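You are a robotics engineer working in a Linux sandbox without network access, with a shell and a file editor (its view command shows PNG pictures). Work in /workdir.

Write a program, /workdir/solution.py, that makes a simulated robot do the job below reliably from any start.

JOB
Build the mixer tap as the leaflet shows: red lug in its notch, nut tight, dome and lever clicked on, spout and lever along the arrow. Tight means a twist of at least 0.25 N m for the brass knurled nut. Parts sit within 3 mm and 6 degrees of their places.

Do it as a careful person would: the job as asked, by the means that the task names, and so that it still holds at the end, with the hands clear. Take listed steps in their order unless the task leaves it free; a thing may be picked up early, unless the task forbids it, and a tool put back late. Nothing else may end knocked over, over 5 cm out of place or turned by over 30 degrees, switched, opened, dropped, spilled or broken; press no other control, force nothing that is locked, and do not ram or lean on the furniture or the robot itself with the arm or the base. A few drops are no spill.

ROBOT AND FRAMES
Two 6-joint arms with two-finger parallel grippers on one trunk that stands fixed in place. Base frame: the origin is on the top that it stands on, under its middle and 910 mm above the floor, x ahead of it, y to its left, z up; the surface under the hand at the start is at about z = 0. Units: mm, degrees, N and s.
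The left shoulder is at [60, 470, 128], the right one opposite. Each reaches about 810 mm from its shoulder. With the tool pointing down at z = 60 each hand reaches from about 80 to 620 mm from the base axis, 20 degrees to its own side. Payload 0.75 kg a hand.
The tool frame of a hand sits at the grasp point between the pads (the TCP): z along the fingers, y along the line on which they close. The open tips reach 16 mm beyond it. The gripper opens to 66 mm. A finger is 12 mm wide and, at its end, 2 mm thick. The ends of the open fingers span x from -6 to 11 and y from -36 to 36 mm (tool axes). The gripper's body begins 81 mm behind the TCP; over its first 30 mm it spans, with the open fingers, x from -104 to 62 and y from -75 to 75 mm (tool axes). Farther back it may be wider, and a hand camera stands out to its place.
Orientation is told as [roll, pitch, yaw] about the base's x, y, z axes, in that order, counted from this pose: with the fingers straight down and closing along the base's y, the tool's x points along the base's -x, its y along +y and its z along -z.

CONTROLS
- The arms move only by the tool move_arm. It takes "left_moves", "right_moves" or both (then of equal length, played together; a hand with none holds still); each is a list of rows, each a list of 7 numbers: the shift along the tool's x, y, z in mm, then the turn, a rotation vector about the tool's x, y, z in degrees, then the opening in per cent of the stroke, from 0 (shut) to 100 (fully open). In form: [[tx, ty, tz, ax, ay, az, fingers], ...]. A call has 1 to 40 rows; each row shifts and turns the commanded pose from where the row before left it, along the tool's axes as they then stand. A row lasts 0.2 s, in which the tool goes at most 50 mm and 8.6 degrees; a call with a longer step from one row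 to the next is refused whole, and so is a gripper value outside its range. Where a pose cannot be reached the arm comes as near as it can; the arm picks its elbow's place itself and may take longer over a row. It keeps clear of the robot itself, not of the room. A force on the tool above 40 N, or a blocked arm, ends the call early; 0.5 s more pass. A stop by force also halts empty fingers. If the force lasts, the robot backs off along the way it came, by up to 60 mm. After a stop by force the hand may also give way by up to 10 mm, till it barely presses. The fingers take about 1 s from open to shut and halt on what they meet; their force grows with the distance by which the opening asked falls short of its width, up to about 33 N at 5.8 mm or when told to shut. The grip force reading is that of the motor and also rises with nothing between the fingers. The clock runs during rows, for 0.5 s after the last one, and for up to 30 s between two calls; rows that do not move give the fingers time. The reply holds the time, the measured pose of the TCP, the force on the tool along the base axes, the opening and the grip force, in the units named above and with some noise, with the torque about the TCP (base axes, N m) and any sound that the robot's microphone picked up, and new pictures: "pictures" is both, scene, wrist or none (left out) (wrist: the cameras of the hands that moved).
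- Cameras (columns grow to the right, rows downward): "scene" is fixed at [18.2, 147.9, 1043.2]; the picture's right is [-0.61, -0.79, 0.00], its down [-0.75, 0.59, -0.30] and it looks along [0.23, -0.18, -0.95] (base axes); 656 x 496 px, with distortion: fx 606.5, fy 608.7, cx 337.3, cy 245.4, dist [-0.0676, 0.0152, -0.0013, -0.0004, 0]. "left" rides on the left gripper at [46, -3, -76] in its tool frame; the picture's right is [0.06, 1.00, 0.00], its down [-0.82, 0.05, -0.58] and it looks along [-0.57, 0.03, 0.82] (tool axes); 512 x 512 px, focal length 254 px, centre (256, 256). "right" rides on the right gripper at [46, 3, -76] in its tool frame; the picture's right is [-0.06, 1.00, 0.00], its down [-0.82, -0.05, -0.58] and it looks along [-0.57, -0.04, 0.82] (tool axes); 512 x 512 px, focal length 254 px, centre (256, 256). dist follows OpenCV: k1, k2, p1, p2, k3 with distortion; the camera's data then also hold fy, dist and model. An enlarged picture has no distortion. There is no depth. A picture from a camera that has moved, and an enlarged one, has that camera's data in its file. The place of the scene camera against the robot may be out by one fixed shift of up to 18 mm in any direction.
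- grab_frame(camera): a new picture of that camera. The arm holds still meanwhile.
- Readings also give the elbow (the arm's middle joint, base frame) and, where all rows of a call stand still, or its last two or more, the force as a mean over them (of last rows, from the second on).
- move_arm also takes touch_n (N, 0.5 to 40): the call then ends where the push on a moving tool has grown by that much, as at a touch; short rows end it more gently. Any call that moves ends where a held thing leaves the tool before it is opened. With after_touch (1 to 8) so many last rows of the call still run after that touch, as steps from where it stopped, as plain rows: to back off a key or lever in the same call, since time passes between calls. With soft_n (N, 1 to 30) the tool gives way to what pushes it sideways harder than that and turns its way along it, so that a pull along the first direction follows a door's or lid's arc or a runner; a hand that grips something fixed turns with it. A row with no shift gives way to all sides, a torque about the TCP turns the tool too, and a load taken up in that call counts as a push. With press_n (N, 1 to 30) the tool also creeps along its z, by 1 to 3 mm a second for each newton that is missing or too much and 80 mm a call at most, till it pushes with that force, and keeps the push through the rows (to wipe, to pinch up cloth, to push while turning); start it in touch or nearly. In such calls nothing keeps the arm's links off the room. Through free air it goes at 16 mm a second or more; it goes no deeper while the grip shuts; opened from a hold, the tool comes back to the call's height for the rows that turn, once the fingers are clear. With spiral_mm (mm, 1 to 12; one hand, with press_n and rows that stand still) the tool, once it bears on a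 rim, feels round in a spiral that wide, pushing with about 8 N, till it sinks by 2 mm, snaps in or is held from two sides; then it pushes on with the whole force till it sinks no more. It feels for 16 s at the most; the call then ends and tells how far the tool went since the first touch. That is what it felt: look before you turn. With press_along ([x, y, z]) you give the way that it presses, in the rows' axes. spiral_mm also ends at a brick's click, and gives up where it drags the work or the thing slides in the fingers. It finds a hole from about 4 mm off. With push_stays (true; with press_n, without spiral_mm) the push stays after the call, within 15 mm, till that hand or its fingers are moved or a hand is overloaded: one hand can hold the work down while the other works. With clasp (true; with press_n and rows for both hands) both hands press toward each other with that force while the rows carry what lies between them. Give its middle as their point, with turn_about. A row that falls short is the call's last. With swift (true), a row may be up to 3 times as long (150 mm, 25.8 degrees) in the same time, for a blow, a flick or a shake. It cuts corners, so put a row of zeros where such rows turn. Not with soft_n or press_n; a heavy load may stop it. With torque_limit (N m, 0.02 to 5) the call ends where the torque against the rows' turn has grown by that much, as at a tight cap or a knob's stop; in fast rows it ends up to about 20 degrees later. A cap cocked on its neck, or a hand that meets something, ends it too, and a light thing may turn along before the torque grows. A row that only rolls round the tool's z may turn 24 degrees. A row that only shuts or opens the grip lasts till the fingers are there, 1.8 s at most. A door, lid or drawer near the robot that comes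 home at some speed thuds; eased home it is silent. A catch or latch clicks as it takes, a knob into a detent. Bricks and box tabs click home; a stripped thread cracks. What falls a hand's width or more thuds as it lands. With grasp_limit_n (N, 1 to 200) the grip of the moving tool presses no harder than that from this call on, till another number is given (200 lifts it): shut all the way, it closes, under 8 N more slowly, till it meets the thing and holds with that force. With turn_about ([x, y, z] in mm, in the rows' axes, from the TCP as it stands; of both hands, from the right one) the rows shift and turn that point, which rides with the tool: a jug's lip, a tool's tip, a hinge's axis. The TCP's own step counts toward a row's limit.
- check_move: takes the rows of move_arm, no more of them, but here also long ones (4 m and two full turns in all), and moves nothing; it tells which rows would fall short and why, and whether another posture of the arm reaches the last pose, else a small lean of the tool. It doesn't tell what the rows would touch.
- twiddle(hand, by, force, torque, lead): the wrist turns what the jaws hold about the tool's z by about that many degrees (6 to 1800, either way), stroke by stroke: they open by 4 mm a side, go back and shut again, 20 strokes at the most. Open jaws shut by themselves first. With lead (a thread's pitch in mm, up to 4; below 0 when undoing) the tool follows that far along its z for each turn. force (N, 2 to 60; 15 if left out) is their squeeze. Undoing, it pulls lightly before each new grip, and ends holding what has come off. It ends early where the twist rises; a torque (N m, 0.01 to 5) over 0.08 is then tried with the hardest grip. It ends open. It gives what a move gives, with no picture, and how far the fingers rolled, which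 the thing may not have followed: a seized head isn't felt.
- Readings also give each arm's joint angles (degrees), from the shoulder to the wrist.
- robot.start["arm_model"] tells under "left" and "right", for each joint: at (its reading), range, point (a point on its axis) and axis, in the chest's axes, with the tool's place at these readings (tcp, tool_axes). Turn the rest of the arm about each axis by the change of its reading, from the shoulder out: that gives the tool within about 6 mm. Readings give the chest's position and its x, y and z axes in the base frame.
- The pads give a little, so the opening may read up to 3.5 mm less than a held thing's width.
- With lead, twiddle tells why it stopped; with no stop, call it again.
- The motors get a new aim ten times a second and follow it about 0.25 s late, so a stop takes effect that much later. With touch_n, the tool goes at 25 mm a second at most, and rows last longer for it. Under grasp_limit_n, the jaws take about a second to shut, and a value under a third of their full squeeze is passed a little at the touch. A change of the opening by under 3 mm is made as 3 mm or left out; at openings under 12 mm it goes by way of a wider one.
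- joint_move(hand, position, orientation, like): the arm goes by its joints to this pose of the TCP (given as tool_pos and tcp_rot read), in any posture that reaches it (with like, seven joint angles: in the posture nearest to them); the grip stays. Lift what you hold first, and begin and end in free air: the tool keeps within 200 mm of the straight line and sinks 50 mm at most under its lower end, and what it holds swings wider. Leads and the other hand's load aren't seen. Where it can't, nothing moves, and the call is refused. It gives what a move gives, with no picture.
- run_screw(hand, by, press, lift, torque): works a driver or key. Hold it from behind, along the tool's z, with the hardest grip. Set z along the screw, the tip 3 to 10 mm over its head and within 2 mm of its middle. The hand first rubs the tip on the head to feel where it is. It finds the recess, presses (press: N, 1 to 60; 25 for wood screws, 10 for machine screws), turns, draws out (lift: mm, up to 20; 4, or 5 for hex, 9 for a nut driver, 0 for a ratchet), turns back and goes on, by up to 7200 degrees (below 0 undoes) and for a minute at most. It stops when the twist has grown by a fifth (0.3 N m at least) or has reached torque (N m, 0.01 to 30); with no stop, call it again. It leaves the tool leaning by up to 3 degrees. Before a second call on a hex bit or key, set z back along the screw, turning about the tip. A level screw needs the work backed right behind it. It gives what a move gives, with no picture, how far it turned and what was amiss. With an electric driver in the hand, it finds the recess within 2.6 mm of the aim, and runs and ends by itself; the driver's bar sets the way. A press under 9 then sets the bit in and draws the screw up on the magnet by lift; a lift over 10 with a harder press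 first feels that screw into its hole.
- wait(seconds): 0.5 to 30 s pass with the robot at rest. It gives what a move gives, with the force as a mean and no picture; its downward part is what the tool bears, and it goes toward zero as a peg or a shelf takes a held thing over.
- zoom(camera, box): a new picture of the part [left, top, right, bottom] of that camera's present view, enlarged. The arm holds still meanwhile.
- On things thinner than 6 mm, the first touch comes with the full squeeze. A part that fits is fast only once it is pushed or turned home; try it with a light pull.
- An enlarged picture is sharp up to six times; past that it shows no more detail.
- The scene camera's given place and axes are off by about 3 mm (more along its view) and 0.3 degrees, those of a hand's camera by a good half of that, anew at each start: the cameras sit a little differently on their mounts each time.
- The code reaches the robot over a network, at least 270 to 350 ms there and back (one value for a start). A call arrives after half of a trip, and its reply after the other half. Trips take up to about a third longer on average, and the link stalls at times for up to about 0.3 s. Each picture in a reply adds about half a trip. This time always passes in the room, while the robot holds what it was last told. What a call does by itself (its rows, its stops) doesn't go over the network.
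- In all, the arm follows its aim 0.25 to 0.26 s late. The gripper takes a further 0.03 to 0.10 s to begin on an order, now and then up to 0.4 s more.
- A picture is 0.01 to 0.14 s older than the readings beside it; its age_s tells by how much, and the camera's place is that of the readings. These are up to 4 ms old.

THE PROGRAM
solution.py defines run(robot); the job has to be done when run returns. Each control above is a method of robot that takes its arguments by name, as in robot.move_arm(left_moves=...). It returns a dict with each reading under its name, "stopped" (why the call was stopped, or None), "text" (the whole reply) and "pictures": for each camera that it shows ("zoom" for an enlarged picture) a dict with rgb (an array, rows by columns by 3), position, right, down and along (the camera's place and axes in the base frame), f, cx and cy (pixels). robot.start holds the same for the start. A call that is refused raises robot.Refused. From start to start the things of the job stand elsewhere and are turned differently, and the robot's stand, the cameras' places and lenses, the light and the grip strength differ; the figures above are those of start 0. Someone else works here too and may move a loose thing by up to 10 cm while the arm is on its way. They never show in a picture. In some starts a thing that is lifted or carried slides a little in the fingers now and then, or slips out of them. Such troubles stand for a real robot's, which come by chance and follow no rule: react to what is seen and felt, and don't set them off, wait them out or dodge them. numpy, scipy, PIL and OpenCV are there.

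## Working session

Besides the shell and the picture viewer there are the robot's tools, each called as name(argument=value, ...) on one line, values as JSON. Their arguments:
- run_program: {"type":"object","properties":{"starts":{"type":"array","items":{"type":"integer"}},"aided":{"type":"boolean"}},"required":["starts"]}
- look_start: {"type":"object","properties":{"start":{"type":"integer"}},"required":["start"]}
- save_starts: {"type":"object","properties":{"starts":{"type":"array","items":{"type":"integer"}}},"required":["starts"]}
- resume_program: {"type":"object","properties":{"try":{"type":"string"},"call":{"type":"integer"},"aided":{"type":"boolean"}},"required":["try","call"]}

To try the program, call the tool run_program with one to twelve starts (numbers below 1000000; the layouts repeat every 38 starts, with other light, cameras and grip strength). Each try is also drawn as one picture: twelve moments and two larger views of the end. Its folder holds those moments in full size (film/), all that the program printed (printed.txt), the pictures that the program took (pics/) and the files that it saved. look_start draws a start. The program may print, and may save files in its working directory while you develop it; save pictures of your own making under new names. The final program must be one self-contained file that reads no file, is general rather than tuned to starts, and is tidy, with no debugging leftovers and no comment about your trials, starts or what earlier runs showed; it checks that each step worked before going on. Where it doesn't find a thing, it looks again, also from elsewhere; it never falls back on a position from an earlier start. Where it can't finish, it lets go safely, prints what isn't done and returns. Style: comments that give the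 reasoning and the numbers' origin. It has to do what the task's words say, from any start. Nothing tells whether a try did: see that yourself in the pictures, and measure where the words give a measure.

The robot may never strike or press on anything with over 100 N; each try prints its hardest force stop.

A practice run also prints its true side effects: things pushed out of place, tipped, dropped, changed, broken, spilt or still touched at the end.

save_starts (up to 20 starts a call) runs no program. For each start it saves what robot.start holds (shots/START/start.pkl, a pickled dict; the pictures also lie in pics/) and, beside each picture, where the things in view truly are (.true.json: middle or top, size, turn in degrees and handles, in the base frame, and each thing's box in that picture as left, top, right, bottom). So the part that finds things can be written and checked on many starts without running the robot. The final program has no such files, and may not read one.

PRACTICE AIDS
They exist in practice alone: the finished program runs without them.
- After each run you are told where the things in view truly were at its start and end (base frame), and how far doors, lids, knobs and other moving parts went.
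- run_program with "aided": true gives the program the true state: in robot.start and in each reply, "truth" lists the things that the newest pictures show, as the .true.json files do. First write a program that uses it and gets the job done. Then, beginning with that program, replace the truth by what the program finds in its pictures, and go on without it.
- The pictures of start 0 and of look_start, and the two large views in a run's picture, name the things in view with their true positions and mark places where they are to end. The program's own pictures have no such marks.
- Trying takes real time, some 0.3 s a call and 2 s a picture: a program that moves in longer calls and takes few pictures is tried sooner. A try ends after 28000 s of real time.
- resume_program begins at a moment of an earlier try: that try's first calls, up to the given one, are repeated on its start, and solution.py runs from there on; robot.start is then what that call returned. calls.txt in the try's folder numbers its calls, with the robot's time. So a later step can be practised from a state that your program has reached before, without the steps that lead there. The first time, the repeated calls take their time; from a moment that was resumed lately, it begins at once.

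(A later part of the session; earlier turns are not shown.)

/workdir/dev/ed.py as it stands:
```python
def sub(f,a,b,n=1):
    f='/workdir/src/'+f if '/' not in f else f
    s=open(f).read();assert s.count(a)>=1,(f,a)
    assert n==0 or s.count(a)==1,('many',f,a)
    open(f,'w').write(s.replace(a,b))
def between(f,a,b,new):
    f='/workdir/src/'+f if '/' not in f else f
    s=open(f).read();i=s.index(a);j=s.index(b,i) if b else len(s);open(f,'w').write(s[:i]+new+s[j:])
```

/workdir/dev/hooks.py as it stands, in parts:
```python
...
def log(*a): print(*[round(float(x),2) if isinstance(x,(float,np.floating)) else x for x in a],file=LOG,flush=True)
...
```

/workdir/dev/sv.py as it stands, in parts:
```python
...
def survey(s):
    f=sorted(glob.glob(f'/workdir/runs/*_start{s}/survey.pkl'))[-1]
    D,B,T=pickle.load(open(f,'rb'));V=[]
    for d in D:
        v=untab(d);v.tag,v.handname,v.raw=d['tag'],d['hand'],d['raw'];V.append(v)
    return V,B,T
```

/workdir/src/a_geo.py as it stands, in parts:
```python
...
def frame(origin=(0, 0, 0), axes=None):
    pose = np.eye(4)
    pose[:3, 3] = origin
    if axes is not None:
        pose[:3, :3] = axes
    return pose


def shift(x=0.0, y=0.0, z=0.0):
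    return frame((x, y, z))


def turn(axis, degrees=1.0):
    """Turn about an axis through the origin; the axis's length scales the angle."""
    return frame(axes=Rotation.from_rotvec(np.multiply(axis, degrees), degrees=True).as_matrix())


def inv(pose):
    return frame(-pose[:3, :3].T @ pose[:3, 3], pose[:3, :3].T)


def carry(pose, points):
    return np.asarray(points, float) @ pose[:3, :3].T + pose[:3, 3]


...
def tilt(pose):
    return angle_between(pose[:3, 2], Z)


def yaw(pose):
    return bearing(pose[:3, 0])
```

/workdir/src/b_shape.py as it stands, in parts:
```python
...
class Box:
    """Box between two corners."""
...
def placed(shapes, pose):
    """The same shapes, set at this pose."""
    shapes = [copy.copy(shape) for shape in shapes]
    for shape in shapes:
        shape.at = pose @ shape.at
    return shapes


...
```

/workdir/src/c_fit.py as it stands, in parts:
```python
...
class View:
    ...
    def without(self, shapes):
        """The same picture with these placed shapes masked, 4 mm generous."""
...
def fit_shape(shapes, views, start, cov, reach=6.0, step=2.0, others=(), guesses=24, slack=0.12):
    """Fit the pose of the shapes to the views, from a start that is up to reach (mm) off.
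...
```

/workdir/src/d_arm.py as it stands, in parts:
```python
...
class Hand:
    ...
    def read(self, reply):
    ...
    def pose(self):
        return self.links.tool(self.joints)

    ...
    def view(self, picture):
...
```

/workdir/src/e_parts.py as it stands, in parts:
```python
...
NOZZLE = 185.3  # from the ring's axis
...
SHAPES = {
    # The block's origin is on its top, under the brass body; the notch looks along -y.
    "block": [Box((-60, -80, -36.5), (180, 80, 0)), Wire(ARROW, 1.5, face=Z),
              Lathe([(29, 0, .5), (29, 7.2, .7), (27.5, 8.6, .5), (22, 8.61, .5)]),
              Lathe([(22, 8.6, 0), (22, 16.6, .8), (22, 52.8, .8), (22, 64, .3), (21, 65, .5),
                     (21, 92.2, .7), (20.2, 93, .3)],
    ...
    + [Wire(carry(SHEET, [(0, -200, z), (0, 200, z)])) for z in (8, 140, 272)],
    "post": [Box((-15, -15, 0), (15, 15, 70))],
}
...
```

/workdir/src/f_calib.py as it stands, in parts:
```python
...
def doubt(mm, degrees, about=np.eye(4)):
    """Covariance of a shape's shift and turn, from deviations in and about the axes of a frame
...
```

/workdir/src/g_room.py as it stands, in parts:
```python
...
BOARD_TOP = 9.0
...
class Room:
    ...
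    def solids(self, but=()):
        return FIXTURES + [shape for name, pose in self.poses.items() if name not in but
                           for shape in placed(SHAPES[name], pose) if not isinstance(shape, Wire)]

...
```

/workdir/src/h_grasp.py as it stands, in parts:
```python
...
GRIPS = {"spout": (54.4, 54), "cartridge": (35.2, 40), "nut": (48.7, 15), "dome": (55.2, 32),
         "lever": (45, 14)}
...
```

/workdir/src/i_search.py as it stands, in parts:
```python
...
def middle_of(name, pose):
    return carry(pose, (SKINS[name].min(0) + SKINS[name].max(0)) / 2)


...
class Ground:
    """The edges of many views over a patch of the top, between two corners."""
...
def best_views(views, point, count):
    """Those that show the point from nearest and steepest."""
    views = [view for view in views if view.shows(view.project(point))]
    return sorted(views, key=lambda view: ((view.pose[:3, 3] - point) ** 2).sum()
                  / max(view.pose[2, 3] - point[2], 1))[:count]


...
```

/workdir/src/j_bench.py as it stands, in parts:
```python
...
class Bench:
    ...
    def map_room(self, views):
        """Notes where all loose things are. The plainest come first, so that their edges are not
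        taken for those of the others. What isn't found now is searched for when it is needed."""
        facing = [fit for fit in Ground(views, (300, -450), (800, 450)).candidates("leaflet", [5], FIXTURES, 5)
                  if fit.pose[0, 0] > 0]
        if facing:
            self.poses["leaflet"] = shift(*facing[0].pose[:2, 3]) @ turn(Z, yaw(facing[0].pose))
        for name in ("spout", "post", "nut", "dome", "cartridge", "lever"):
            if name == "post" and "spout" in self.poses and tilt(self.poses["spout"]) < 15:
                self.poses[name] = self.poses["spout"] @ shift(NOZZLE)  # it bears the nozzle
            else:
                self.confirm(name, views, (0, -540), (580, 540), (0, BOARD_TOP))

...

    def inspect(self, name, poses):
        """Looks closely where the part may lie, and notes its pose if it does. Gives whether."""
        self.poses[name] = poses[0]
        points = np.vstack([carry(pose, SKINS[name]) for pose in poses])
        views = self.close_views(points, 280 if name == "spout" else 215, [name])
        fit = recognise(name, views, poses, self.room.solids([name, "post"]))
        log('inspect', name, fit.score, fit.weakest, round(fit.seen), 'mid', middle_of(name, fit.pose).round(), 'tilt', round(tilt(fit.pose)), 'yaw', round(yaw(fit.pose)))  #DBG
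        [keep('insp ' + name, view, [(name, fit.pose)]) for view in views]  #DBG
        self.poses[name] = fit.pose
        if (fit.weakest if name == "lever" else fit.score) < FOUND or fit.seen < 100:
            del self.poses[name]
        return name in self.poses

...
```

```bash
cd /workdir && cat src/k_job.py
```

```text
# ---------------------------------------------------------------------------------------------
# The job
# ---------------------------------------------------------------------------------------------
# The leaflet's order, and the heights of each part's origin over the block's top: clear of all
# that is on the tap, meeting the rim that it has to pass, resting loosely, and home.
Seat = namedtuple("Seat", "clear meets rests home")
SEATS = {"spout": Seat(93, 93, 11, 9), "cartridge": Seat(93, 93, 64.6, 64.6),
         "nut": Seat(130.6, 93, 85.9, 81.2), "dome": Seat(130.6, 109, 65.5, 63.5),
         "lever": Seat(130.6, 130.6, 121.5, 120)}
CLICKING = ("spout", "dome", "lever")
HEADED = ("spout", "cartridge", "lever")  # these end in line with the block; the others are round
PITCH = 1.5
TIGHT = 0.5  # N m: twice what is asked, as the reading carries up to 0.2 of the joints' friction
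TAP_TOP = [(x, y, z) for x in (-40, 40) for y in (-40, 40) for z in (0, 110)]


class Job(Bench):
    """Builds the tap. Each step is chosen from what was last seen, so that a slip or a thing that
    has been moved only means looking again."""

    def __init__(self, robot):
        super().__init__(robot)
        self.fast = set()  # the parts that have clicked, and the nut once it is tight
        self.last_seen = None  # where the part in hand was when it went missing

    def on_axis(self, z, angle=0.0):
        return self.poses["block"] @ shift(z=z) @ turn(Z, angle)

    def held(self, hand):
        """The held part's pose in the block's axes."""
        return inv(self.poses["block"]) @ hand.pose @ hand.hold

    def press(self, hand, newtons, rows, **options):
        hand.press(-self.poses["block"][:3, 2], newtons, rows, **options)
        log('  press', newtons, options, untwist(self.held(hand)), txt(hand))  #DBG
        self.check_grip(hand)

    # -- looking --------------------------------------------------------------------------------
    def refit(self, hand, name, pose, mm, degrees):
        """A part's pose from one picture, with the hand staying where it is."""
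        points = carry(pose, skin_of(SHAPES[name][:1]) if name == "spout" else SKINS[name])
        if name == "spout":
            points = np.vstack([points, carry(pose @ TUBE, [(0, 0, 45)])])
        view = hand.look(points, 4 + mm)
        others = placed(self.tap(name), self.poses["block"])
        for wider in (1, 3):
            fit = fit_shape(SHAPES[name], [view], pose, doubt(mm * wider, degrees * wider, frame(GRIPS[name][1] * Z)),
                            reach=4 * wider, others=others, guesses=60 * wider)
            if fit.score > FOUND:
                break
        log(' refit', name, fit.score, round(fit.seen), wider, untwist(inv(pose) @ fit.pose)); keep('refit ' + name, view, [(name, fit.pose)])  #DBG
        if fit.score < 0.2:
            raise Missing(name)
        return fit.pose

    def refit_hold(self, hand):
        self.check_grip(hand)
        pose = self.refit(hand, hand.load, hand.pose @ hand.hold, 2, 3)
        hand.hold = inv(hand.pose) @ pose

    def refit_block(self, views, others, but=None):
        """The arm's errors change a little with its posture, so the block is fitted anew in the
        posture in which it is worked on."""
        block = self.poses["block"]
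        for wider in (1, 6):
            cov = doubt(1, 0.5, inv(block) @ views[0].pose) + doubt(
                (1.5 * wider, 1.5 * wider, 0.5), (0.2, 0.2, 0.6 * wider))
            fit = fit_shape(self.tap(but), views, block, cov, reach=4.5 * wider, others=others,
                            guesses=40 * wider, slack=0.12 * len(views) ** 1.5)
            if fit.score > FOUND:
                break
        log(' block', fit.score, round(fit.seen), wider, 'top moved', carry(inv(block) @ fit.pose, [0, 0, 93]) - [0, 0, 93], rotvec(inv(block) @ fit.pose))  #DBG
        [keep('block', view, [('block', fit.pose)] + [(n, fit.pose @ s) for n, s in self.seated.items() if n != but]) for view in views]  #DBG
        if fit.score < 0.2:
            raise Missing("block")
        self.set_block(fit.pose)

    def check(self, name):
        """Measures how a part sits on the tap."""
        seat, believed = SEATS[name], self.seated[name]
        points = [(x, y, z) for x in (-35, 35) for y in (-35, 35) for z in (0, believed[2, 3] + 60)]
        if name in ("spout", "lever"):
            points += list(carry(believed, [(100, 0, 60 if name == "spout" else 40)]))
        views = self.close_views(carry(self.poses["block"], points), 215, ["block", *self.seated])
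        self.refit_block(views, placed(SHAPES[name], self.poses[name]), name)
        others = placed(self.tap(name), self.poses["block"])
        starts = [self.poses[name]] + [self.on_axis(z, yaw(believed)) for z in
                                       np.arange(seat.home, believed[2, 3] + 12, 8)]
        fit = max((fit_shape(SHAPES[name], views, start, doubt((1.5, 1.5, 4), (2.5, 2.5, 4)), reach=6,
                             others=others, guesses=60, slack=0.3) for start in starts), key=lambda fit: fit.score)
        if name == "cartridge":
            start, red = lug_turned(views, fit.pose, others)
            log('  red', red, yaw(inv(fit.pose) @ start))  #DBG
            if red > 0.15:
                fit = fit_shape(SHAPES[name], views, start, doubt(1, (1, 1, 3)), reach=3, others=others, slack=0.3)
        log('check', name, fit.score, round(fit.seen), untwist(inv(self.poses["block"]) @ fit.pose)); [keep('check ' + name, view, [(name, fit.pose)]) for view in views]  #DBG
        if fit.score < 0.22:
            raise Missing(name)
        self.note(name, fit.pose)

    def note(self, name, pose):
        """Takes down a part's pose, and whether that is on the tap."""
        self.poses[name] = pose
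        seat = inv(self.poses["block"]) @ pose
        self.seated.pop(name, None)
        if np.hypot(*seat[:2, 3]) < 25 and tilt(seat) < 40:
            self.seated[name] = seat

    def engaged(self, name, seat):
        """Whether a part at this pose in the block's axes needs no more than pushing or turning."""
        low = SEATS[name].meets - 4 if name == "spout" else SEATS[name].rests + 3.5
        in_line = name not in ("cartridge", "lever") or abs(yaw(seat)) < 12
        return seat[2, 3] < low and np.hypot(*seat[:2, 3]) < 5 and tilt(seat) < 14 and in_line

    def is_home(self, name):
        """By the last check, whose heights are good to about 1 mm."""
        seat = self.seated.get(name)
        return (seat is not None and (name == "cartridge" or name in self.fast)
                and seat[2, 3] < SEATS[name].home + 2.8
                and (name not in HEADED or abs(yaw(seat)) < (3 if name == "spout" else 6)))

    # -- taking and leaving ---------------------------------------------------------------------
    def check_grip(self, hand):
        # The pads give, so the opening reads up to 3.5 mm less than the width.
        if not -6 < hand.gap - hand.width < 5:
            raise Missing(hand.load)

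    def take(self, hand, name, grasp):
        """Closes the fingers on the part, after a last look from just short of it."""
        hand.opening = grasp.opening
        self.go(hand, self.poses[name] @ grasp.tool @ shift(z=-45))
        self.note(name, self.refit(hand, name, self.poses[name], 2, 1.5))
        tool = self.poses[name] @ grasp.tool
        hand.settle(tool @ shift(z=-35), 1.5)
        hand.line(tool, 8)
        self.shut(hand, name, grasp)

    def shut(self, hand, name, grasp):
        hand.settle(self.poses[name] @ grasp.tool, 1.2)
        hand.grip(0)
        log(' shut', name, txt(hand))  #DBG
        hand.load, hand.width, hand.hold = name, grasp.width, inv(hand.pose) @ self.poses[name]
        self.check_grip(hand)

    def release(self, hand):
        """Lets go of the part where it is, and draws the fingers back."""
        self.note(hand.load, hand.pose @ hand.hold)
        hand.load = None
        hand.grip(min(STROKE, hand.width + 22))
        self.back_off(hand)

    def back_off(self, hand):
        for away in (hand.pose @ shift(z=-45), shift(z=40) @ hand.pose, hand.pose @ shift(z=-25)):
            if straight(hand.links, hand.joints, away, 8, 3) is not None:
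                return hand.line(away, 8)

    def set_down(self, hand, pose):
        """Stands the held part at a pose on the top, the board or the block."""
        self.go(hand, shift(z=28) @ pose @ inv(hand.hold))
        hand.settle(shift(z=7) @ pose @ inv(hand.hold), 2.0)
        for _ in range(4):
            height = hand.pose[2, 3]
            hand.press(-Z, 2, 6)
            if height - hand.pose[2, 3] < 1.5:
                break
        self.release(hand)

    # -- bringing a part to the tap -------------------------------------------------------------
    def swivel_room(self):
        """The headings of the spout, in steps of 15 degrees, from which it swivels to the arrow
        without striking anything. They may pass 180 degrees, where the long way round is free."""
        solids = self.solids(["block", "spout"])
        free = [0]
        for step in (15, -15):
            for angle in range(step, 22 * step, step):
                if min(clear_of(solids, carry(self.on_axis(z, angle), SKINS["spout"])).min()
                       for z in (9, 100)) < 28:
                    break
                free.append(angle)
        return free

    def ways_home(self, name):
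        """A part may go on at another heading than its last one, and be taken afresh there."""
        seat = SEATS[name]
        angles = {"spout": self.swivel_room, "lever": lambda: [0]}.get(name, lambda: range(-180, 180, 15))()
        return [Way(3 + abs(angle) / 90 if angle and name in HEADED else 0,
                    [self.on_axis(z, angle) for z in (seat.clear + 12, max(seat.home, 55))]) for angle in angles]

    def ways_aside(self, name):
        """Where no grasp serves both here and on the tap, the part is first set down in a better
        pose: upright on the block or in its own place, or from overturned onto its side."""
        pose, block = self.poses[name], self.poses["block"]
        here = shift(*middle_of(name, pose)[:2], carry(pose, SKINS[name])[:, 2].min()) @ turn(Z, yaw(block))
        places = [(0, UPRIGHT, block @ shift(x, y)) for x, y in ((75, 54), (75, -54), (135, 54), (135, -54))]
        places += [(8, UPRIGHT, here)] + [(20, stance, here) for stance in (SIDE, FLANK) if tilt(pose) > 125]
        if name == "spout":  # it does not stand without its rest
            places = [(0, stance, here) for stance in (SIDE, FLANK)]
        solids = self.solids([name, "block"])
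        ways = []
        for (cost, stance, place), angle in itertools.product(places, range(-180, 180, 15)):
            end = place @ turn(Z, angle) @ resting(name, stance, 0)
            change = untwist(inv(pose) @ end)
            anew = np.linalg.norm(change[:3]) > 80 or np.linalg.norm(change[3:]) > 40
            if anew and clear_of(solids, carry(end, SKINS[name])).min() > 8:
                ways.append(Way(cost + abs(angle) / 40 * (name == "lever"), [shift(z=28) @ end, end]))
        return ways

    def mount(self, name):
        """Takes the part and puts it onto the tap, or at least into a better pose."""
        homeward = choose_grasp(self.room, name, self.ways_home(name), ["block", *self.seated])
        choice = homeward or choose_grasp(self.room, name, self.ways_aside(name))
        if choice is None:
            raise Trouble(f"neither hand can take the {name}")
        hand, grasp, way = choice
        angle = yaw(inv(self.poses["block"]) @ way.poses[-1])
        self.take(hand, name, grasp)
        was_on = self.seated.pop(name, None)
        lift = 30 if was_on is None else max(SEATS[name].clear + 10 - was_on[2, 3], 15)
        hand.line(shift(z=lift) @ hand.pose, 8)
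        self.refit_hold(hand)
        if not homeward:
            self.set_down(hand, way.poses[-1])
            return
        snaps = hand.snaps
        self.hover(hand, angle)
        if name == "spout" and grasp.width < 30:
            self.hang(hand, angle)
        else:
            self.sink(hand, angle)
            if name in CLICKING and grasp.cost < 1.5 and (name == "dome" or abs(angle) < 1):
                self.click(hand, snaps)
            self.press(hand, 1, 8)
        self.release(hand)

    def hover(self, hand, angle):
        """Brings the held part over the tap, sees both in the same posture, and lines them up."""
        seat = SEATS[hand.load]

        def aim(z):
            return self.on_axis(z, angle) @ inv(hand.hold)

        self.go(hand, aim(seat.clear + 12))
        for _ in range(3):
            self.refit_hold(hand)
            view = hand.look(carry(self.poses["block"], TAP_TOP), 5)
            self.refit_block([view], placed(SHAPES[hand.load], hand.pose @ hand.hold))
            off = np.hypot(*self.held(hand)[:2, 3])
            hand.settle(aim(seat.clear + 7), 1.2, hand.hold[:3, 3])
            if off < 6:
                break
        hand.settle(aim(seat.meets + 3), 0.8, hand.hold[:3, 3])
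        log(' above', untwist(self.held(hand)), txt(hand))  #DBG

    def hang(self, hand, angle):
        """Slips the spout's ring over the body. A grip on the tube cannot push, so this goes by
        position, and a look tells whether the ring has gone along or has been held up."""
        for z in (86, 74, 62):
            hand.settle(self.on_axis(z, angle) @ inv(hand.hold), 1.5, hand.hold[:3, 3])
            self.refit_hold(hand)
            log(' hang', z, untwist(self.held(hand)), txt(hand))  #DBG
            if self.held(hand)[2, 3] > z + 4:
                break
        if self.held(hand)[2, 3] > 80:
            raise Trouble("the spout's ring has caught on the body")

    def sink(self, hand, angle):
        """Lowers the held part with a light push until it rests. Where it is held up, it feels
        round for the opening, or turns to and fro for the notch or the stem's square."""
        name, seat = hand.load, SEATS[hand.load]
        goal = seat.rests + 2.5
        if name == "cartridge" and abs(angle) > 1:
            goal += 7  # the lug comes to lie on the rim
        if self.held(hand)[2, 3] > seat.meets:
            hand.line(self.on_axis(seat.meets - 3, angle) @ inv(hand.hold), 4)
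        stalls = 0
        while True:
            height = self.held(hand)[2, 3]
            # A push of 5 N lowers the hand by about 3 mm a row.
            self.press(hand, 5 + 2 * stalls, int(np.clip((height - seat.rests) / 3 + 4, 5, 20)))
            if self.held(hand)[2, 3] < goal:
                return
            if height - self.held(hand)[2, 3] < 1:
                stalls += 1
                if stalls > 3:
                    raise Trouble(f"the {name} does not go down")
                if name == "cartridge" and height < seat.rests + 10 or name == "lever" and stalls == 2:
                    for turned in (4 * stalls, -8 * stalls, 4 * stalls):
                        self.press(hand, 3, 3 * abs(turned) // 4 + 2, turned=turned)
                        if self.held(hand)[2, 3] < goal:
                            break
                elif height > seat.rests + 8 or name == "lever":
                    self.press(hand, 6, 5, spiral_mm=2 + stalls)

    # -- making it fast -------------------------------------------------------------------------
    def click(self, hand, snaps):
        """Pushes the held part harder and harder until one more snap has been heard."""
        for newtons in (10, 14, 18, 22, 26, 30):
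            if hand.snaps == snaps:
                self.press(hand, newtons, 6)
        # Beyond what press_n gives, the command is led deeper, up to the robot's own stop at 40 N.
        down = hand.links.tool(hand.q)[:3, :3].T @ -self.poses["block"][:3, 2]
        for _ in range(8):
            if hand.snaps > snaps or hand.move([np.r_[1.5 * down, 0, 0, 0]] + [np.zeros(6)] * 3):
                break
            log('  deeper', untwist(self.held(hand)), txt(hand))  #DBG
        if hand.snaps > snaps:
            self.fast.add(hand.load)

    def arc(self, hand, tool, degrees, lead=0.0, step=7.0):
        """Joint angles that carry this pose of the tool round the tap's axis."""
        block, path = self.poses["block"], [hand.joints]
        for angle in np.linspace(0, degrees, int(abs(degrees) / step) + 2)[1:]:
            about = block @ shift(z=lead * angle / 360) @ turn(Z, angle) @ inv(block)
            path.append(hand.links.solve(about @ tool, path[-1]))
            if hand.links.margin(path[-1]) < 0:
                raise Trouble("a turn is out of reach")
        return path[1:]

    def push_home(self, name):
        """Takes a part that sits loosely on the tap, swivels it if it is the spout, and clicks it on."""
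        angle = yaw(self.seated[name])
        degrees = 0.0
        if name == "spout":
            free = self.swivel_room()
            degrees = -min((angle, angle - 360 * np.sign(angle)), key=lambda a: abs(a) + 10 * max(
                a - max(free), min(free) - a, 0))
        by_nozzle = name in self.fast
        options = nozzle_grasps() if by_nozzle else [grasp for grasp in grasps(name) if grasp.cost < 3]
        z = SEATS[name].rests
        choice = choose_stroke(self.room, name, options, self.on_axis(z, angle), degrees, ["block", *self.seated])
        if choice is None:
            raise Trouble(f"neither hand can reach the {name} on the tap")
        hand, grasp, arc = choice
        snaps = hand.snaps
        self.take(hand, name, grasp)
        angle = yaw(self.seated.pop(name))
        if not by_nozzle:
            hand.settle(self.on_axis(self.held(hand)[2, 3], angle) @ inv(hand.hold), 2.0, hand.hold[:3, 3])
            self.sink(hand, angle)
            self.press(hand, 1, 6)
        if name == "spout":
            z = self.held(hand)[2, 3]
            hand.follow(self.arc(hand, self.on_axis(z, angle) @ inv(hand.hold), arc, step=3), spin=4)
            if arc == degrees:
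                self.refit_hold(hand)
                hand.settle(self.on_axis(z) @ inv(hand.hold), 1.0)
            log(' swivelled', untwist(self.held(hand)), txt(hand))  #DBG
        if arc == degrees and not by_nozzle:
            self.click(hand, snaps)
            self.press(hand, 1, 8)
        elif hand.snaps > snaps:
            self.fast.add(name)
        self.release(hand)

    def screw(self):
        """Runs the nut down in strokes, clockwise, and tightens it. Before each new grip the nut is
        seen afresh, so that the fingers close round it and do not drag the block."""
        self.note("nut", self.poses["block"] @ shift(*self.seated["nut"][:3, 3]))
        options = [grasp for grasp in grasps("nut") if grasp.cost < 3]
        choice = choose_stroke(self.room, "nut", options, self.poses["nut"], -300, ["block", *self.seated])
        if choice is None:
            raise Trouble("neither hand can reach the nut on the tap")
        hand, grasp, arc = choice
        self.take(hand, "nut", grasp)
        turned = 0.0
        while True:
            self.seated.pop("nut")
            start = self.held(hand)
            tool = self.on_axis(start[2, 3]) @ grasp.tool
            went = self.stroke(hand, tool, arc)
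            turned -= went
            log(' stroke', round(went), round(turned), untwist(self.held(hand)), txt(hand))  #DBG
            # From its first thread to its seat the nut takes three turns.
            if "nut" in self.fast or turned > 5 * 360:
                break
            z = self.held(hand)[2, 3]
            hand.load = None
            hand.grip(STROKE)
            hand.follow(self.arc(hand, self.on_axis(z, went) @ grasp.tool, -went))
            seen = inv(self.poses["block"]) @ self.refit(hand, "nut", self.on_axis(z), 2, 1)
            self.set_block(self.poses["block"] @ shift(*seen[:2, 3]))
            self.note("nut", self.on_axis(seen[2, 3]))
            self.shut(hand, "nut", grasp)
        self.release(hand)

    def stroke(self, hand, tool, arc):
        """One stroke of the nut, slow enough that the stop on torque comes within 0.5 N m. Gives
        how far it went."""
        def resistance():
            return hand.torque @ self.poses["block"][:3, 2]

        went, first = 0.0, yaw(self.held(hand))
        while went > arc + 2:
            block = self.poses["block"]
            here = block @ shift(z=PITCH * went / 360) @ turn(Z, went) @ inv(block) @ tool
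            part = max(arc - went, -75)
            stopped = hand.follow(self.arc(hand, here, part, PITCH, 2.4), torque_limit=0.2)
            self.check_grip(hand)
            went += wrap(yaw(self.held(hand)) - first - went)
            log('  turned', round(went, 1), stopped, resistance(), untwist(self.held(hand))[:3], txt(hand))  #DBG
            if stopped or resistance() > 0.25:
                # The wrist gives a degree for 0.14 N m. If it is the seat, the hand stays behind.
                before = yaw(self.held(hand))
                for _ in range(14):
                    if resistance() > TIGHT:
                        self.fast.add("nut")
                        return went
                    if wrap(before - yaw(self.held(hand))) > 5:
                        break
                    hand.follow(self.arc(hand, hand.pose, -1.0))
                    log('   step', round(wrap(yaw(self.held(hand)) - first), 2), resistance(), txt(hand))  #DBG
                went += wrap(yaw(self.held(hand)) - first - went)
            if part > -75 and not stopped:
                break
        return went

    # -- the whole ------------------------------------------------------------------------------
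    def advance(self, name):
        """One step toward having this part home, and a look at what came of it."""
        if name not in self.poses:
            self.search(name, self.last_seen)
            self.note(name, self.poses[name])
        if name not in self.seated or not self.engaged(name, self.seated[name]):
            self.mount(name)
        elif name == "nut":
            self.screw()
        elif name == "cartridge":
            self.mount(name)
        else:
            self.push_home(name)
        self.look_at(name)

    def look_at(self, name):
        if name in self.seated:
            self.check(name)
        elif name in self.poses:
            self.last_seen = middle_of(name, self.poses[name])
            self.inspect(name, [self.poses[name]])

    def let_go(self):
        """Frees the hands after a trouble. A part that is still held stays on the tap if it is
        well on, and otherwise goes back to where it was taken."""
        for hand in self.hands:
            if hand.load:
                name, seat = hand.load, self.held(hand)
                on_tap = np.hypot(*seat[:2, 3]) < 8 and seat[2, 3] < SEATS[name].meets - 8
                if hand.gap < hand.width - 12:
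                    hand.load = None
                    self.note(name, hand.pose @ hand.hold)
                    hand.grip(STROKE)
                    self.back_off(hand)
                elif on_tap or np.linalg.norm((hand.pose @ hand.hold - self.poses[name])[:3, 3]) < 8:
                    hand.press(-Z, 1, 8)
                    self.release(hand)
                else:
                    hand.line(shift(z=20) @ hand.pose, 6)
                    self.set_down(hand, self.poses[name])
            elif not self.parked(hand):
                self.back_off(hand)

    def build(self, name):
        trouble = None
        for _ in range(14):
            try:
                if trouble:
                    log('TROUBLE', repr(trouble))  #DBG
                    self.let_go()
                    self.recover(name, trouble)
                    trouble = None
                if self.is_home(name):
                    return
                self.advance(name)
            except (Trouble, self.robot.Refused) as error:
                log(traceback.format_exc(limit=-3))  #DBG
                trouble = error
        raise Lost(f"the {name} is not home")

    def recover(self, name, trouble):
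        """Looks again at whatever may have changed."""
        if isinstance(trouble, Missing) and trouble.args[0] == "block":
            self.find_block(min(self.hands, key=self.parked))
            self.refit_block(self.close_views(carry(self.poses["block"], TAP_TOP), 260, ["block", *self.seated]), [])
        if name in self.seated and isinstance(trouble, Missing) and trouble.args[0] == name:
            try:
                self.check(name)
            except Missing as missing:
                if missing.args[0] == "block":
                    raise
                self.last_seen = self.poses.pop(name)[:3, 3]
                del self.seated[name]
        elif name in self.poses and carry(self.poses[name], SKINS[name])[:, 2].min() > BLOCK_TOP + 12 and name not in self.seated:
            self.last_seen = self.poses.pop(name)[:3, 3]
        else:
            self.look_at(name)

    def run(self):
        self.map_room(self.calibrate())
        for name in SEATS:
            log('=====', name, self.hands[0].reply['time_s'], self.hands[1].reply['time_s'])  #DBG
            self.build(name)
        # The work above it may have swivelled the spout.
        self.check("spout")
        self.build("spout")


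def run(robot):
    job = Job(robot)
    try:
        job.run()
        print("The tap is built.")
    except (Trouble, Lost, robot.Refused) as error:
        log(traceback.format_exc())  #DBG
        print(f"Stopped: {error}. Not done: {', '.join(name for name in SEATS if not job.is_home(name))}.")
    for step in (job.let_go, *(lambda hand=hand: job.park(hand) for hand in job.hands)):
        try:
            step()
        except (Trouble, robot.Refused) as error:
            print(f"The hands may not be clear: {error}.")
```

```bash
cd /workdir && cat dev/det9.py dev/dv.py dev/sv.py dev/plan.py dev/lay.py dev/lg.sh dev/par.sh; ls runs | tr '\n' ' '; ls runs/*/ | head -50
```

```text
exec(open('/workdir/dev/det6.py').read().split('for s in sys')[0])
import os;os.chdir('/tmp');exec(open('/workdir/dev/hooks.py').read())
ims=[]
for s in sys.argv[1:]:
    if '_' in s:
        D,B,_=pickle.load(open(f'/workdir/runs/{s}/survey2.pkl','rb'));V=[untab(d) for d in D];T={NAMES.get(k,k):v for k,v in start_truth(int(s.split('start')[1])).items()}
    else: V,B,T=survey(int(s))
    off=B[:2,3]+60*B[:2,0]-np.array(T['block']['centre'][:2])
    others=FIXTURES+sol('block',B);K=[]
    L=[f for f in Ground(V,(300,-450),(800,450)).candidates("leaflet",[5],FIXTURES,5) if f.pose[0,0]>0]
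    others+=sol('leaflet',shift(*L[0].pose[:2,3])@turn(Z,yaw(L[0].pose)))
    for name in ('spout','nut','dome','cartridge','lever'):
        if name in T:
            P=max((fit_shape(SHAPES[name],best_views(V,P[:3,3],5),shift(*off)@P,doubt(4,5),reach=9,slack=1.1) for P in guess(name,T[name])),key=lambda f:f.merit).pose
            K+=sol(name,P)
    C=Ground([v.without(K) for v in V],(0,-540),(580,540)).candidates('post',(9,),others+K,8)
    b=T['board'];c=np.array(b['centre'][:2])+off+carry(turn(Z,b['yaw']),(205,105,0))[:2]
    d=[np.linalg.norm(middle_of(name,f.pose)[:2]-c) for f in C]
    d=[np.linalg.norm(f.pose[:2,3]-c) for f in C]
    print(s,[('*' if x<40 else '')+'%d@%d,%d'%(f.merit*100,*f.pose[:2,3]) for f,x in zip(C[:6],d)],flush=True)
    for f in ([f for f,x in zip(C,d) if x>40][:1]+[f for f,x in zip(C,d) if x<40][:1]):
        vs=best_views(V,f.pose[:3,3]+35*Z,7)
        for v in vs[:3]: ims.append(overlay(v,[(SHAPES['post'],f.pose)],3,2,text='%s %.2f n%d %d'%(s,f.merit,len(vs),f.seen),crop=260))
grid(ims[:30],6,'p'+sys.argv[1])
import sys,json,pickle,glob,time
for _f in sorted(glob.glob('/workdir/src/[a-y]_*.py')): exec(compile(open(_f).read(),_f,'exec'))
from PIL import Image
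np.set_printoptions(precision=2,suppress=True,linewidth=170)
def loadpic(f):
    p=json.load(open(f[:-4]+'.json'))
    for k in('position','right','down','along'): p[k]=np.array(p[k])
    p['rgb']=np.array(Image.open(f).convert('RGB')); return p
def overlay(view,items,s=1,step=1.0,gamma=.75,text=None,crop=None):
    im=(255*(view.rgb/255.)**gamma).astype(np.uint8)
    im=cv2.resize(im,None,fx=s,fy=s,interpolation=cv2.INTER_CUBIC)
    cols=[(0,255,0),(255,0,255),(0,255,255),(255,255,0),(255,0,0),(80,80,255)]
    allu=[]
    for k,(sh,T) in enumerate(items):
        P,D,w,_=seen_edges(sh,carry(inv(T),view.pose[:3,3]),step)
        u=view.project(carry(T,P));u=u[view.shows(u)]*s;allu.append(u)
        for x,y in u.astype(int): im[y,x]=cols[k%6]
    if crop is not None and len(np.vstack(allu)):
        u=np.vstack(allu);c=(u.min(0)+u.max(0))/2;h=int(max(u.max(0)-u.min(0))/2+20)
        im=np.pad(im,((h,h),(h,h),(0,0)))[int(c[1]):int(c[1])+2*h,int(c[0]):int(c[0])+2*h]
        im=cv2.resize(im,(crop,crop),interpolation=cv2.INTER_AREA)
    im=np.ascontiguousarray(im)
    if text: cv2.putText(im,text,(3,14),0,.5,(0,255,0),1)
    return im
def grid(ims,cols,out):
    h=max(i.shape[0] for i in ims);w=max(i.shape[1] for i in ims)
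    W=np.zeros((h*((len(ims)+cols-1)//cols),w*min(cols,len(ims)),3),np.uint8)
    for k,i in enumerate(ims): W[h*(k//cols):h*(k//cols)+i.shape[0],w*(k%cols):w*(k%cols)+i.shape[1]]=i
    Image.fromarray(W).save('/workdir/v/'+out+'.png')
def start_truth(s):
    T={}
    for c in ('scene','left','right'):
        for t in json.load(open(f'/workdir/shots/{s%38}/pics/000_{c}.true.json'))['things']: T[t['name']]=t
    return T
def lastrun(s): return sorted(glob.glob(f'/workdir/runs/*_start{s}'))[-1]
exec(open('/workdir/dev/dv.py').read())
def untab(d):
    v=View(d,d['pose']);v.free=np.unpackbits(d['free'])[:v.rgb.shape[0]*v.rgb.shape[1]].reshape(v.rgb.shape[:2]);return v
def survey(s):
    f=sorted(glob.glob(f'/workdir/runs/*_start{s}/survey.pkl'))[-1]
    D,B,T=pickle.load(open(f,'rb'));V=[]
    for d in D:
        v=untab(d);v.tag,v.handname,v.raw=d['tag'],d['hand'],d['raw'];V.append(v)
    return V,B,T
exec(open('/workdir/dev/dv.py').read())
import os;os.chdir('/tmp');exec(open('/workdir/dev/hooks.py').read())
OUT=[]
def log(*a): OUT.append(' '.join(str(round(float(x),1) if isinstance(x,(float,np.floating)) else x) for x in a))
class R: pass
for s in map(int,sys.argv[1:]):
    r=R();r.start=pickle.load(open(f'/workdir/shots/{s}/start.pkl','rb'));T={NAMES.get(k,k):v for k,v in start_truth(s).items()}
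    j=Job(r);OUT.clear();t0=time.time()
    for n in T:
        if n!='board': j.poses[n]=guess(n,T[n])[0]
    j.poses['post']=shift(392,-212,9)
    if T['spout']['tilt']<20: del j.poses['post']
    for n in SEATS:
        if n in T:
            for P in guess(n,T[n]):
                j.poses[n]=P
                c=choose_grasp(j.room,n,j.ways_home(n),['block',*j.seated])
                if not c: choose_grasp(j.room,n,j.ways_aside(n));continue
                a=yaw(inv(j.poses['block'])@c[2].poses[-1]) if n in HEADED else 0
                if n=='spout' and (abs(a)>1 or c[1].width<30):
                    j.note(n,j.on_axis(60,a));k=choose_stroke(j.room,n,[g for g in grasps(n) if g.cost<3],j.on_axis(11,a),-a,['block',*j.seated]);j.seated.pop(n)
        j.note(n,j.on_axis(SEATS[n].home))
        if n=='nut': choose_stroke(j.room,n,[g for g in grasps(n) if g.cost<3],j.poses[n],-300,['block',*j.seated])
    import re
    print(s,f'{time.time()-t0:.0f}s',re.sub(r"np.float64|[(),']|choose |lean |way |ight|eft|\.0\b| 19.4| 54.4| 35.2| 48.7| 55.2| 45\b|tridge|troke",'',' | '.join(OUT)),flush=True)
exec(open('/workdir/dev/dv.py').read())
N={'tap body block':'B','tap cartridge':'C','swivel spout':'S','brass knurled nut':'N','chrome dome cover':'D','tap lever':'L','tap parts board':'P','tap leaflet':'F'}
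for s in range(38):
    T=start_truth(s)
    print(s,' '.join(f"{k}({T[n]['centre'][0]:.0f},{T[n]['centre'][1]:.0f},{T[n]['centre'][2]:.0f} y{T[n]['yaw']:.0f}"+(f" t{T[n]['tilt']}" if T[n]['tilt'] else '')+")" if n in T else k+'?' for n,k in N.items()))
#!/bin/bash
# lg.sh START [from-pattern] : condensed log of last run
d=$(ls -d /workdir/runs/*_start$1 | tail -1)
sed -n "/${2:-.}/,\$p" $d/log.txt | grep -v -E '^  turned|^   step|^  File|^    [a-z^~]|^Traceback|^$|^ +\^' | sed -E 's/np.float64\(([^)]*)\)/\1/g; s/ +/ /g; s/; the commanded pose is now the measured one//' | cut -c1-${W:-170}
#!/bin/bash
# par.sh script args : run over the survey starts on two cores
f=$1; shift
export OMP_NUM_THREADS=1 OPENBLAS_NUM_THREADS=1
(python3 $f ${A:-0 1 5 7 8 11 12} > /tmp/a.txt 2>&1 & python3 $f ${B:-14 18 25 29 32 33 37} > /tmp/b.txt 2>&1; wait; cat /tmp/a.txt /tmp/b.txt)
002_start1 004_start0 005_start0 006_start12 006_start19 006_start3 006_start5 007_start0 007_start2 007_start23 008_start0 008_start2 009_start0 009_start2 010_start0 010_start12 010_start13 011_start13 012_start13 013_start13 014_start13 015_start13 016_start12 016_start5 017_start0 017_start1 017_start11 017_start14 017_start18 017_start25 017_start29 017_start32 017_start33 017_start37 017_start7 017_start8 018_start13 019_start0 019_start25 019_start5 019_start8 020_start0 021_start5 runs/002_start1/:
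pics

runs/004_start0/:
calls.txt
film
film.png
pics
printed.txt
solution.py

runs/005_start0/:
calls.txt
film
film.png
pics
printed.txt
solution.py

runs/006_start12/:
calls.txt
film
film.png
pics
printed.txt
solution.py
zooms.pkl

runs/006_start19/:
calls.txt
film
film.png
pics
printed.txt
solution.py
zooms.pkl

runs/006_start3/:
calls.txt
film
film.png
pics
printed.txt
solution.py
zooms.pkl

runs/006_start5/:
calls.txt
film
film.png
```

View /workdir/v/p0.png

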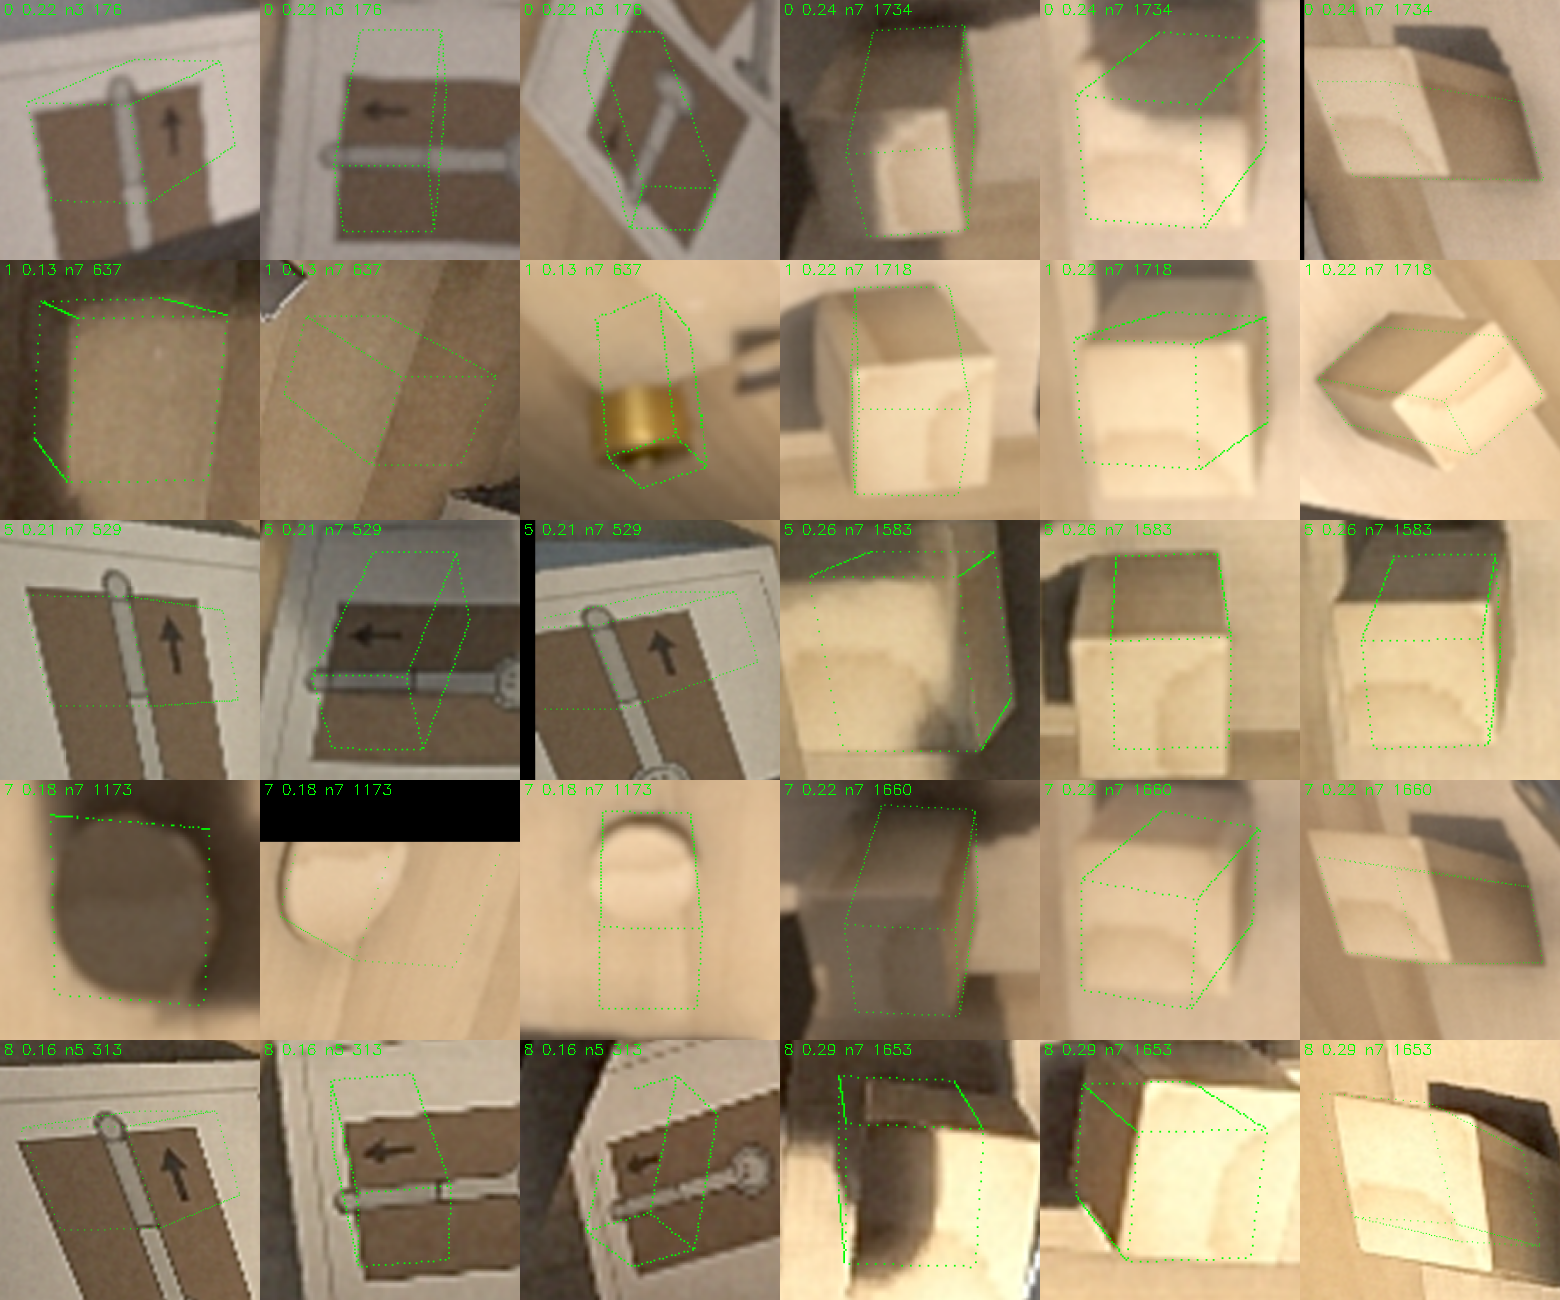

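```bash
cd /workdir && cat > dev/post1.py <<'E'
exec(open('/workdir/dev/sv.py').read())
import os;os.chdir('/tmp');exec(open('/workdir/dev/hooks.py').read())
R={}
for s in map(int,sys.argv[1:]):
    V,B,T=survey(s)
    off=B[:2,3]+60*B[:2,0]-np.array(T['block']['centre'][:2])
    b=T['board'];c=np.array(b['centre'][:2])+off+carry(turn(Z,b['yaw']),(205,105,0))[:2]
    out=[]
    for w in (34,37,40,43):
      for h in (64,67,70,73):
        sh=[Box((-w/2,-w/2,0),(w/2,w/2,h))]
        f=max((fit_shape(sh,best_views(V,np.r_[c,40],7),frame((*(c+d),9))@turn(Z,b['yaw']),doubt((8,8,1),(.5,.5,3)),reach=12,step=3,slack=1.1) for d in ((0,0),(10,0),(-10,0),(0,10),(0,-10))),key=lambda f:f.score)
        out.append((round(f.score,2),w,h,(inv(frame((*c,0))@turn(Z,b['yaw']))@f.pose)[:3,3].round(),round(yaw(f.pose)-b['yaw'])))
    print(s,sorted(out,key=lambda o:-o[0])[:3],flush=True)
E
A="0 1 5" B="7 8 12" dev/par.sh dev/post1.py
```

```text
0 [(np.float64(0.47), 40, 67, array([-5.,  3., 10.]), 0), (np.float64(0.45), 40, 64, array([-5.,  2., 12.]), 0), (np.float64(0.44), 40, 70, array([-5.,  3.,  9.]), 0)]
1 [(np.float64(0.38), 37, 70, array([-4., -3., 10.]), -2), (np.float64(0.38), 40, 67, array([-3., -2., 11.]), 0), (np.float64(0.37), 37, 67, array([-4., -3., 11.]), -2)]
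5 [(np.float64(0.42), 40, 67, array([-1., -5., 12.]), 0), (np.float64(0.41), 40, 64, array([-1., -5., 13.]), 0), (np.float64(0.41), 40, 70, array([-1., -5., 10.]), 0)]
7 [(np.float64(0.38), 40, 67, array([-3., -3., 12.]), -2), (np.float64(0.37), 37, 67, array([-3., -4., 11.]), -2), (np.float64(0.36), 37, 70, array([-3., -4., 10.]), -2)]
8 [(np.float64(0.49), 40, 67, array([-6.,  2.,  9.]), 2), (np.float64(0.47), 40, 70, array([-5.,  2.,  7.]), 2), (np.float64(0.46), 40, 64, array([-6.,  2., 11.]), 2)]
12 [(np.float64(0.48), 37, 70, array([-3., -4., 13.]), -1), (np.float64(0.47), 40, 67, array([-3., -3., 15.]), 0), (np.float64(0.46), 37, 67, array([-3., -4., 14.]), -1)]
```

```bash
cd /workdir && python3 - <<'E'
exec(open('/workdir/dev/ed.py').read())
sub('e_parts','Box((-15, -15, 0), (15, 15, 70))','Box((-20, -20, 0), (20, 20, 68))')
between('j_bench','        for name in ("spout", "post", "nut"','    def inspect(','''        low, high = (0, -540), (580, 540)
        for name in ("spout", "nut", "dome", "cartridge", "lever"):
            self.confirm(name, views, low, high, (0, BOARD_TOP))
        if "spout" in self.poses and tilt(self.poses["spout"]) < 15:
            self.poses["post"] = self.poses["spout"] @ shift(NOZZLE)  # it bears the nozzle
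        else:
            posts = self.candidates("post", views, low, high, [BOARD_TOP], 8)
            log('post', [(round(f.merit, 2), f.pose[:3, 3].round()) for f in posts[:3]])  #DBG
            if posts and posts[0].merit > 0.2:
                self.poses["post"] = posts[0].pose

    def candidates(self, name, views, low, high, floors, count=3):
        """Likely fits between two corners. The parts that are known already are masked, and for
        the post so is the leaflet, whose print has many square corners."""
        masked = [*GRIPS, "leaflet"] if name == "post" else set(GRIPS) - {name}
        known = [shape for other in masked if other in self.poses
                 for shape in placed(SHAPES[other], self.poses[other])]
        ground = Ground([view.without(known) for view in views], low, high)
        return ground.candidates(name, floors, self.room.solids([name]), count)

    def confirm(self, name, views, low, high, floors):
        """Looks closely at the likeliest places between two corners until the part is recognised.
        Gives whether it was."""
        fits = self.candidates(name, views, low, high, floors)
        for _ in range(4):
            if not fits:
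                break
            place = middle_of(name, fits[0].pose)
            near = [np.linalg.norm(middle_of(name, fit.pose) - place) < 45 for fit in fits]
            if self.inspect(name, [fit.pose for fit in itertools.compress(fits, near)][:3]):
                return True
            fits = [fit for fit, done in zip(fits, near) if not done]
        return False

''')
E
cat dev/ed.py; grep -n "def inspect" -B3 -A3 src/j_bench.py; grep -n '"post"' src/*.py
```

```text
def sub(f,a,b,n=1):
    f='/workdir/src/'+f if '/' not in f else f
    s=open(f).read();assert s.count(a)>=1,(f,a)
    assert n==0 or s.count(a)==1,('many',f,a)
    open(f,'w').write(s.replace(a,b))
def between(f,a,b,new):
    f='/workdir/src/'+f if '/' not in f else f
    s=open(f).read();i=s.index(a);j=s.index(b,i) if b else len(s);open(f,'w').write(s[:i]+new+s[j:])
198-            fits = [fit for fit, done in zip(fits, near) if not done]
199-        return False
200-
201:    def inspect(self, name, poses):
202-        """Looks closely where the part may lie, and notes its pose if it does. Gives whether."""
203-        self.poses[name] = poses[0]
204-        points = np.vstack([carry(pose, SKINS[name]) for pose in poses])
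src/e_parts.py:43:    "post": [Box((-15, -15, 0), (15, 15, 70))],
src/i_search.py:9:    "block": [(UPRIGHT, 3)], "leaflet": [(UPRIGHT, 2)], "post": [(UPRIGHT, 10)],
src/j_bench.py:178:        for name in ("spout", "post", "nut", "dome", "cartridge", "lever"):
src/j_bench.py:179:            if name == "post" and "spout" in self.poses and tilt(self.poses["spout"]) < 15:
src/j_bench.py:190:        fits = ground.candidates(name, floors, self.room.solids([name, "post"]))
src/j_bench.py:206:        fit = recognise(name, views, poses, self.room.solids([name, "post"]))Traceback (most recent call last):
  File "<stdin>", line 2, in <module>
  File "<string>", line 3, in sub
FileNotFoundError: [Errno 2] No such file or directory: '/workdir/src/e_parts'
```

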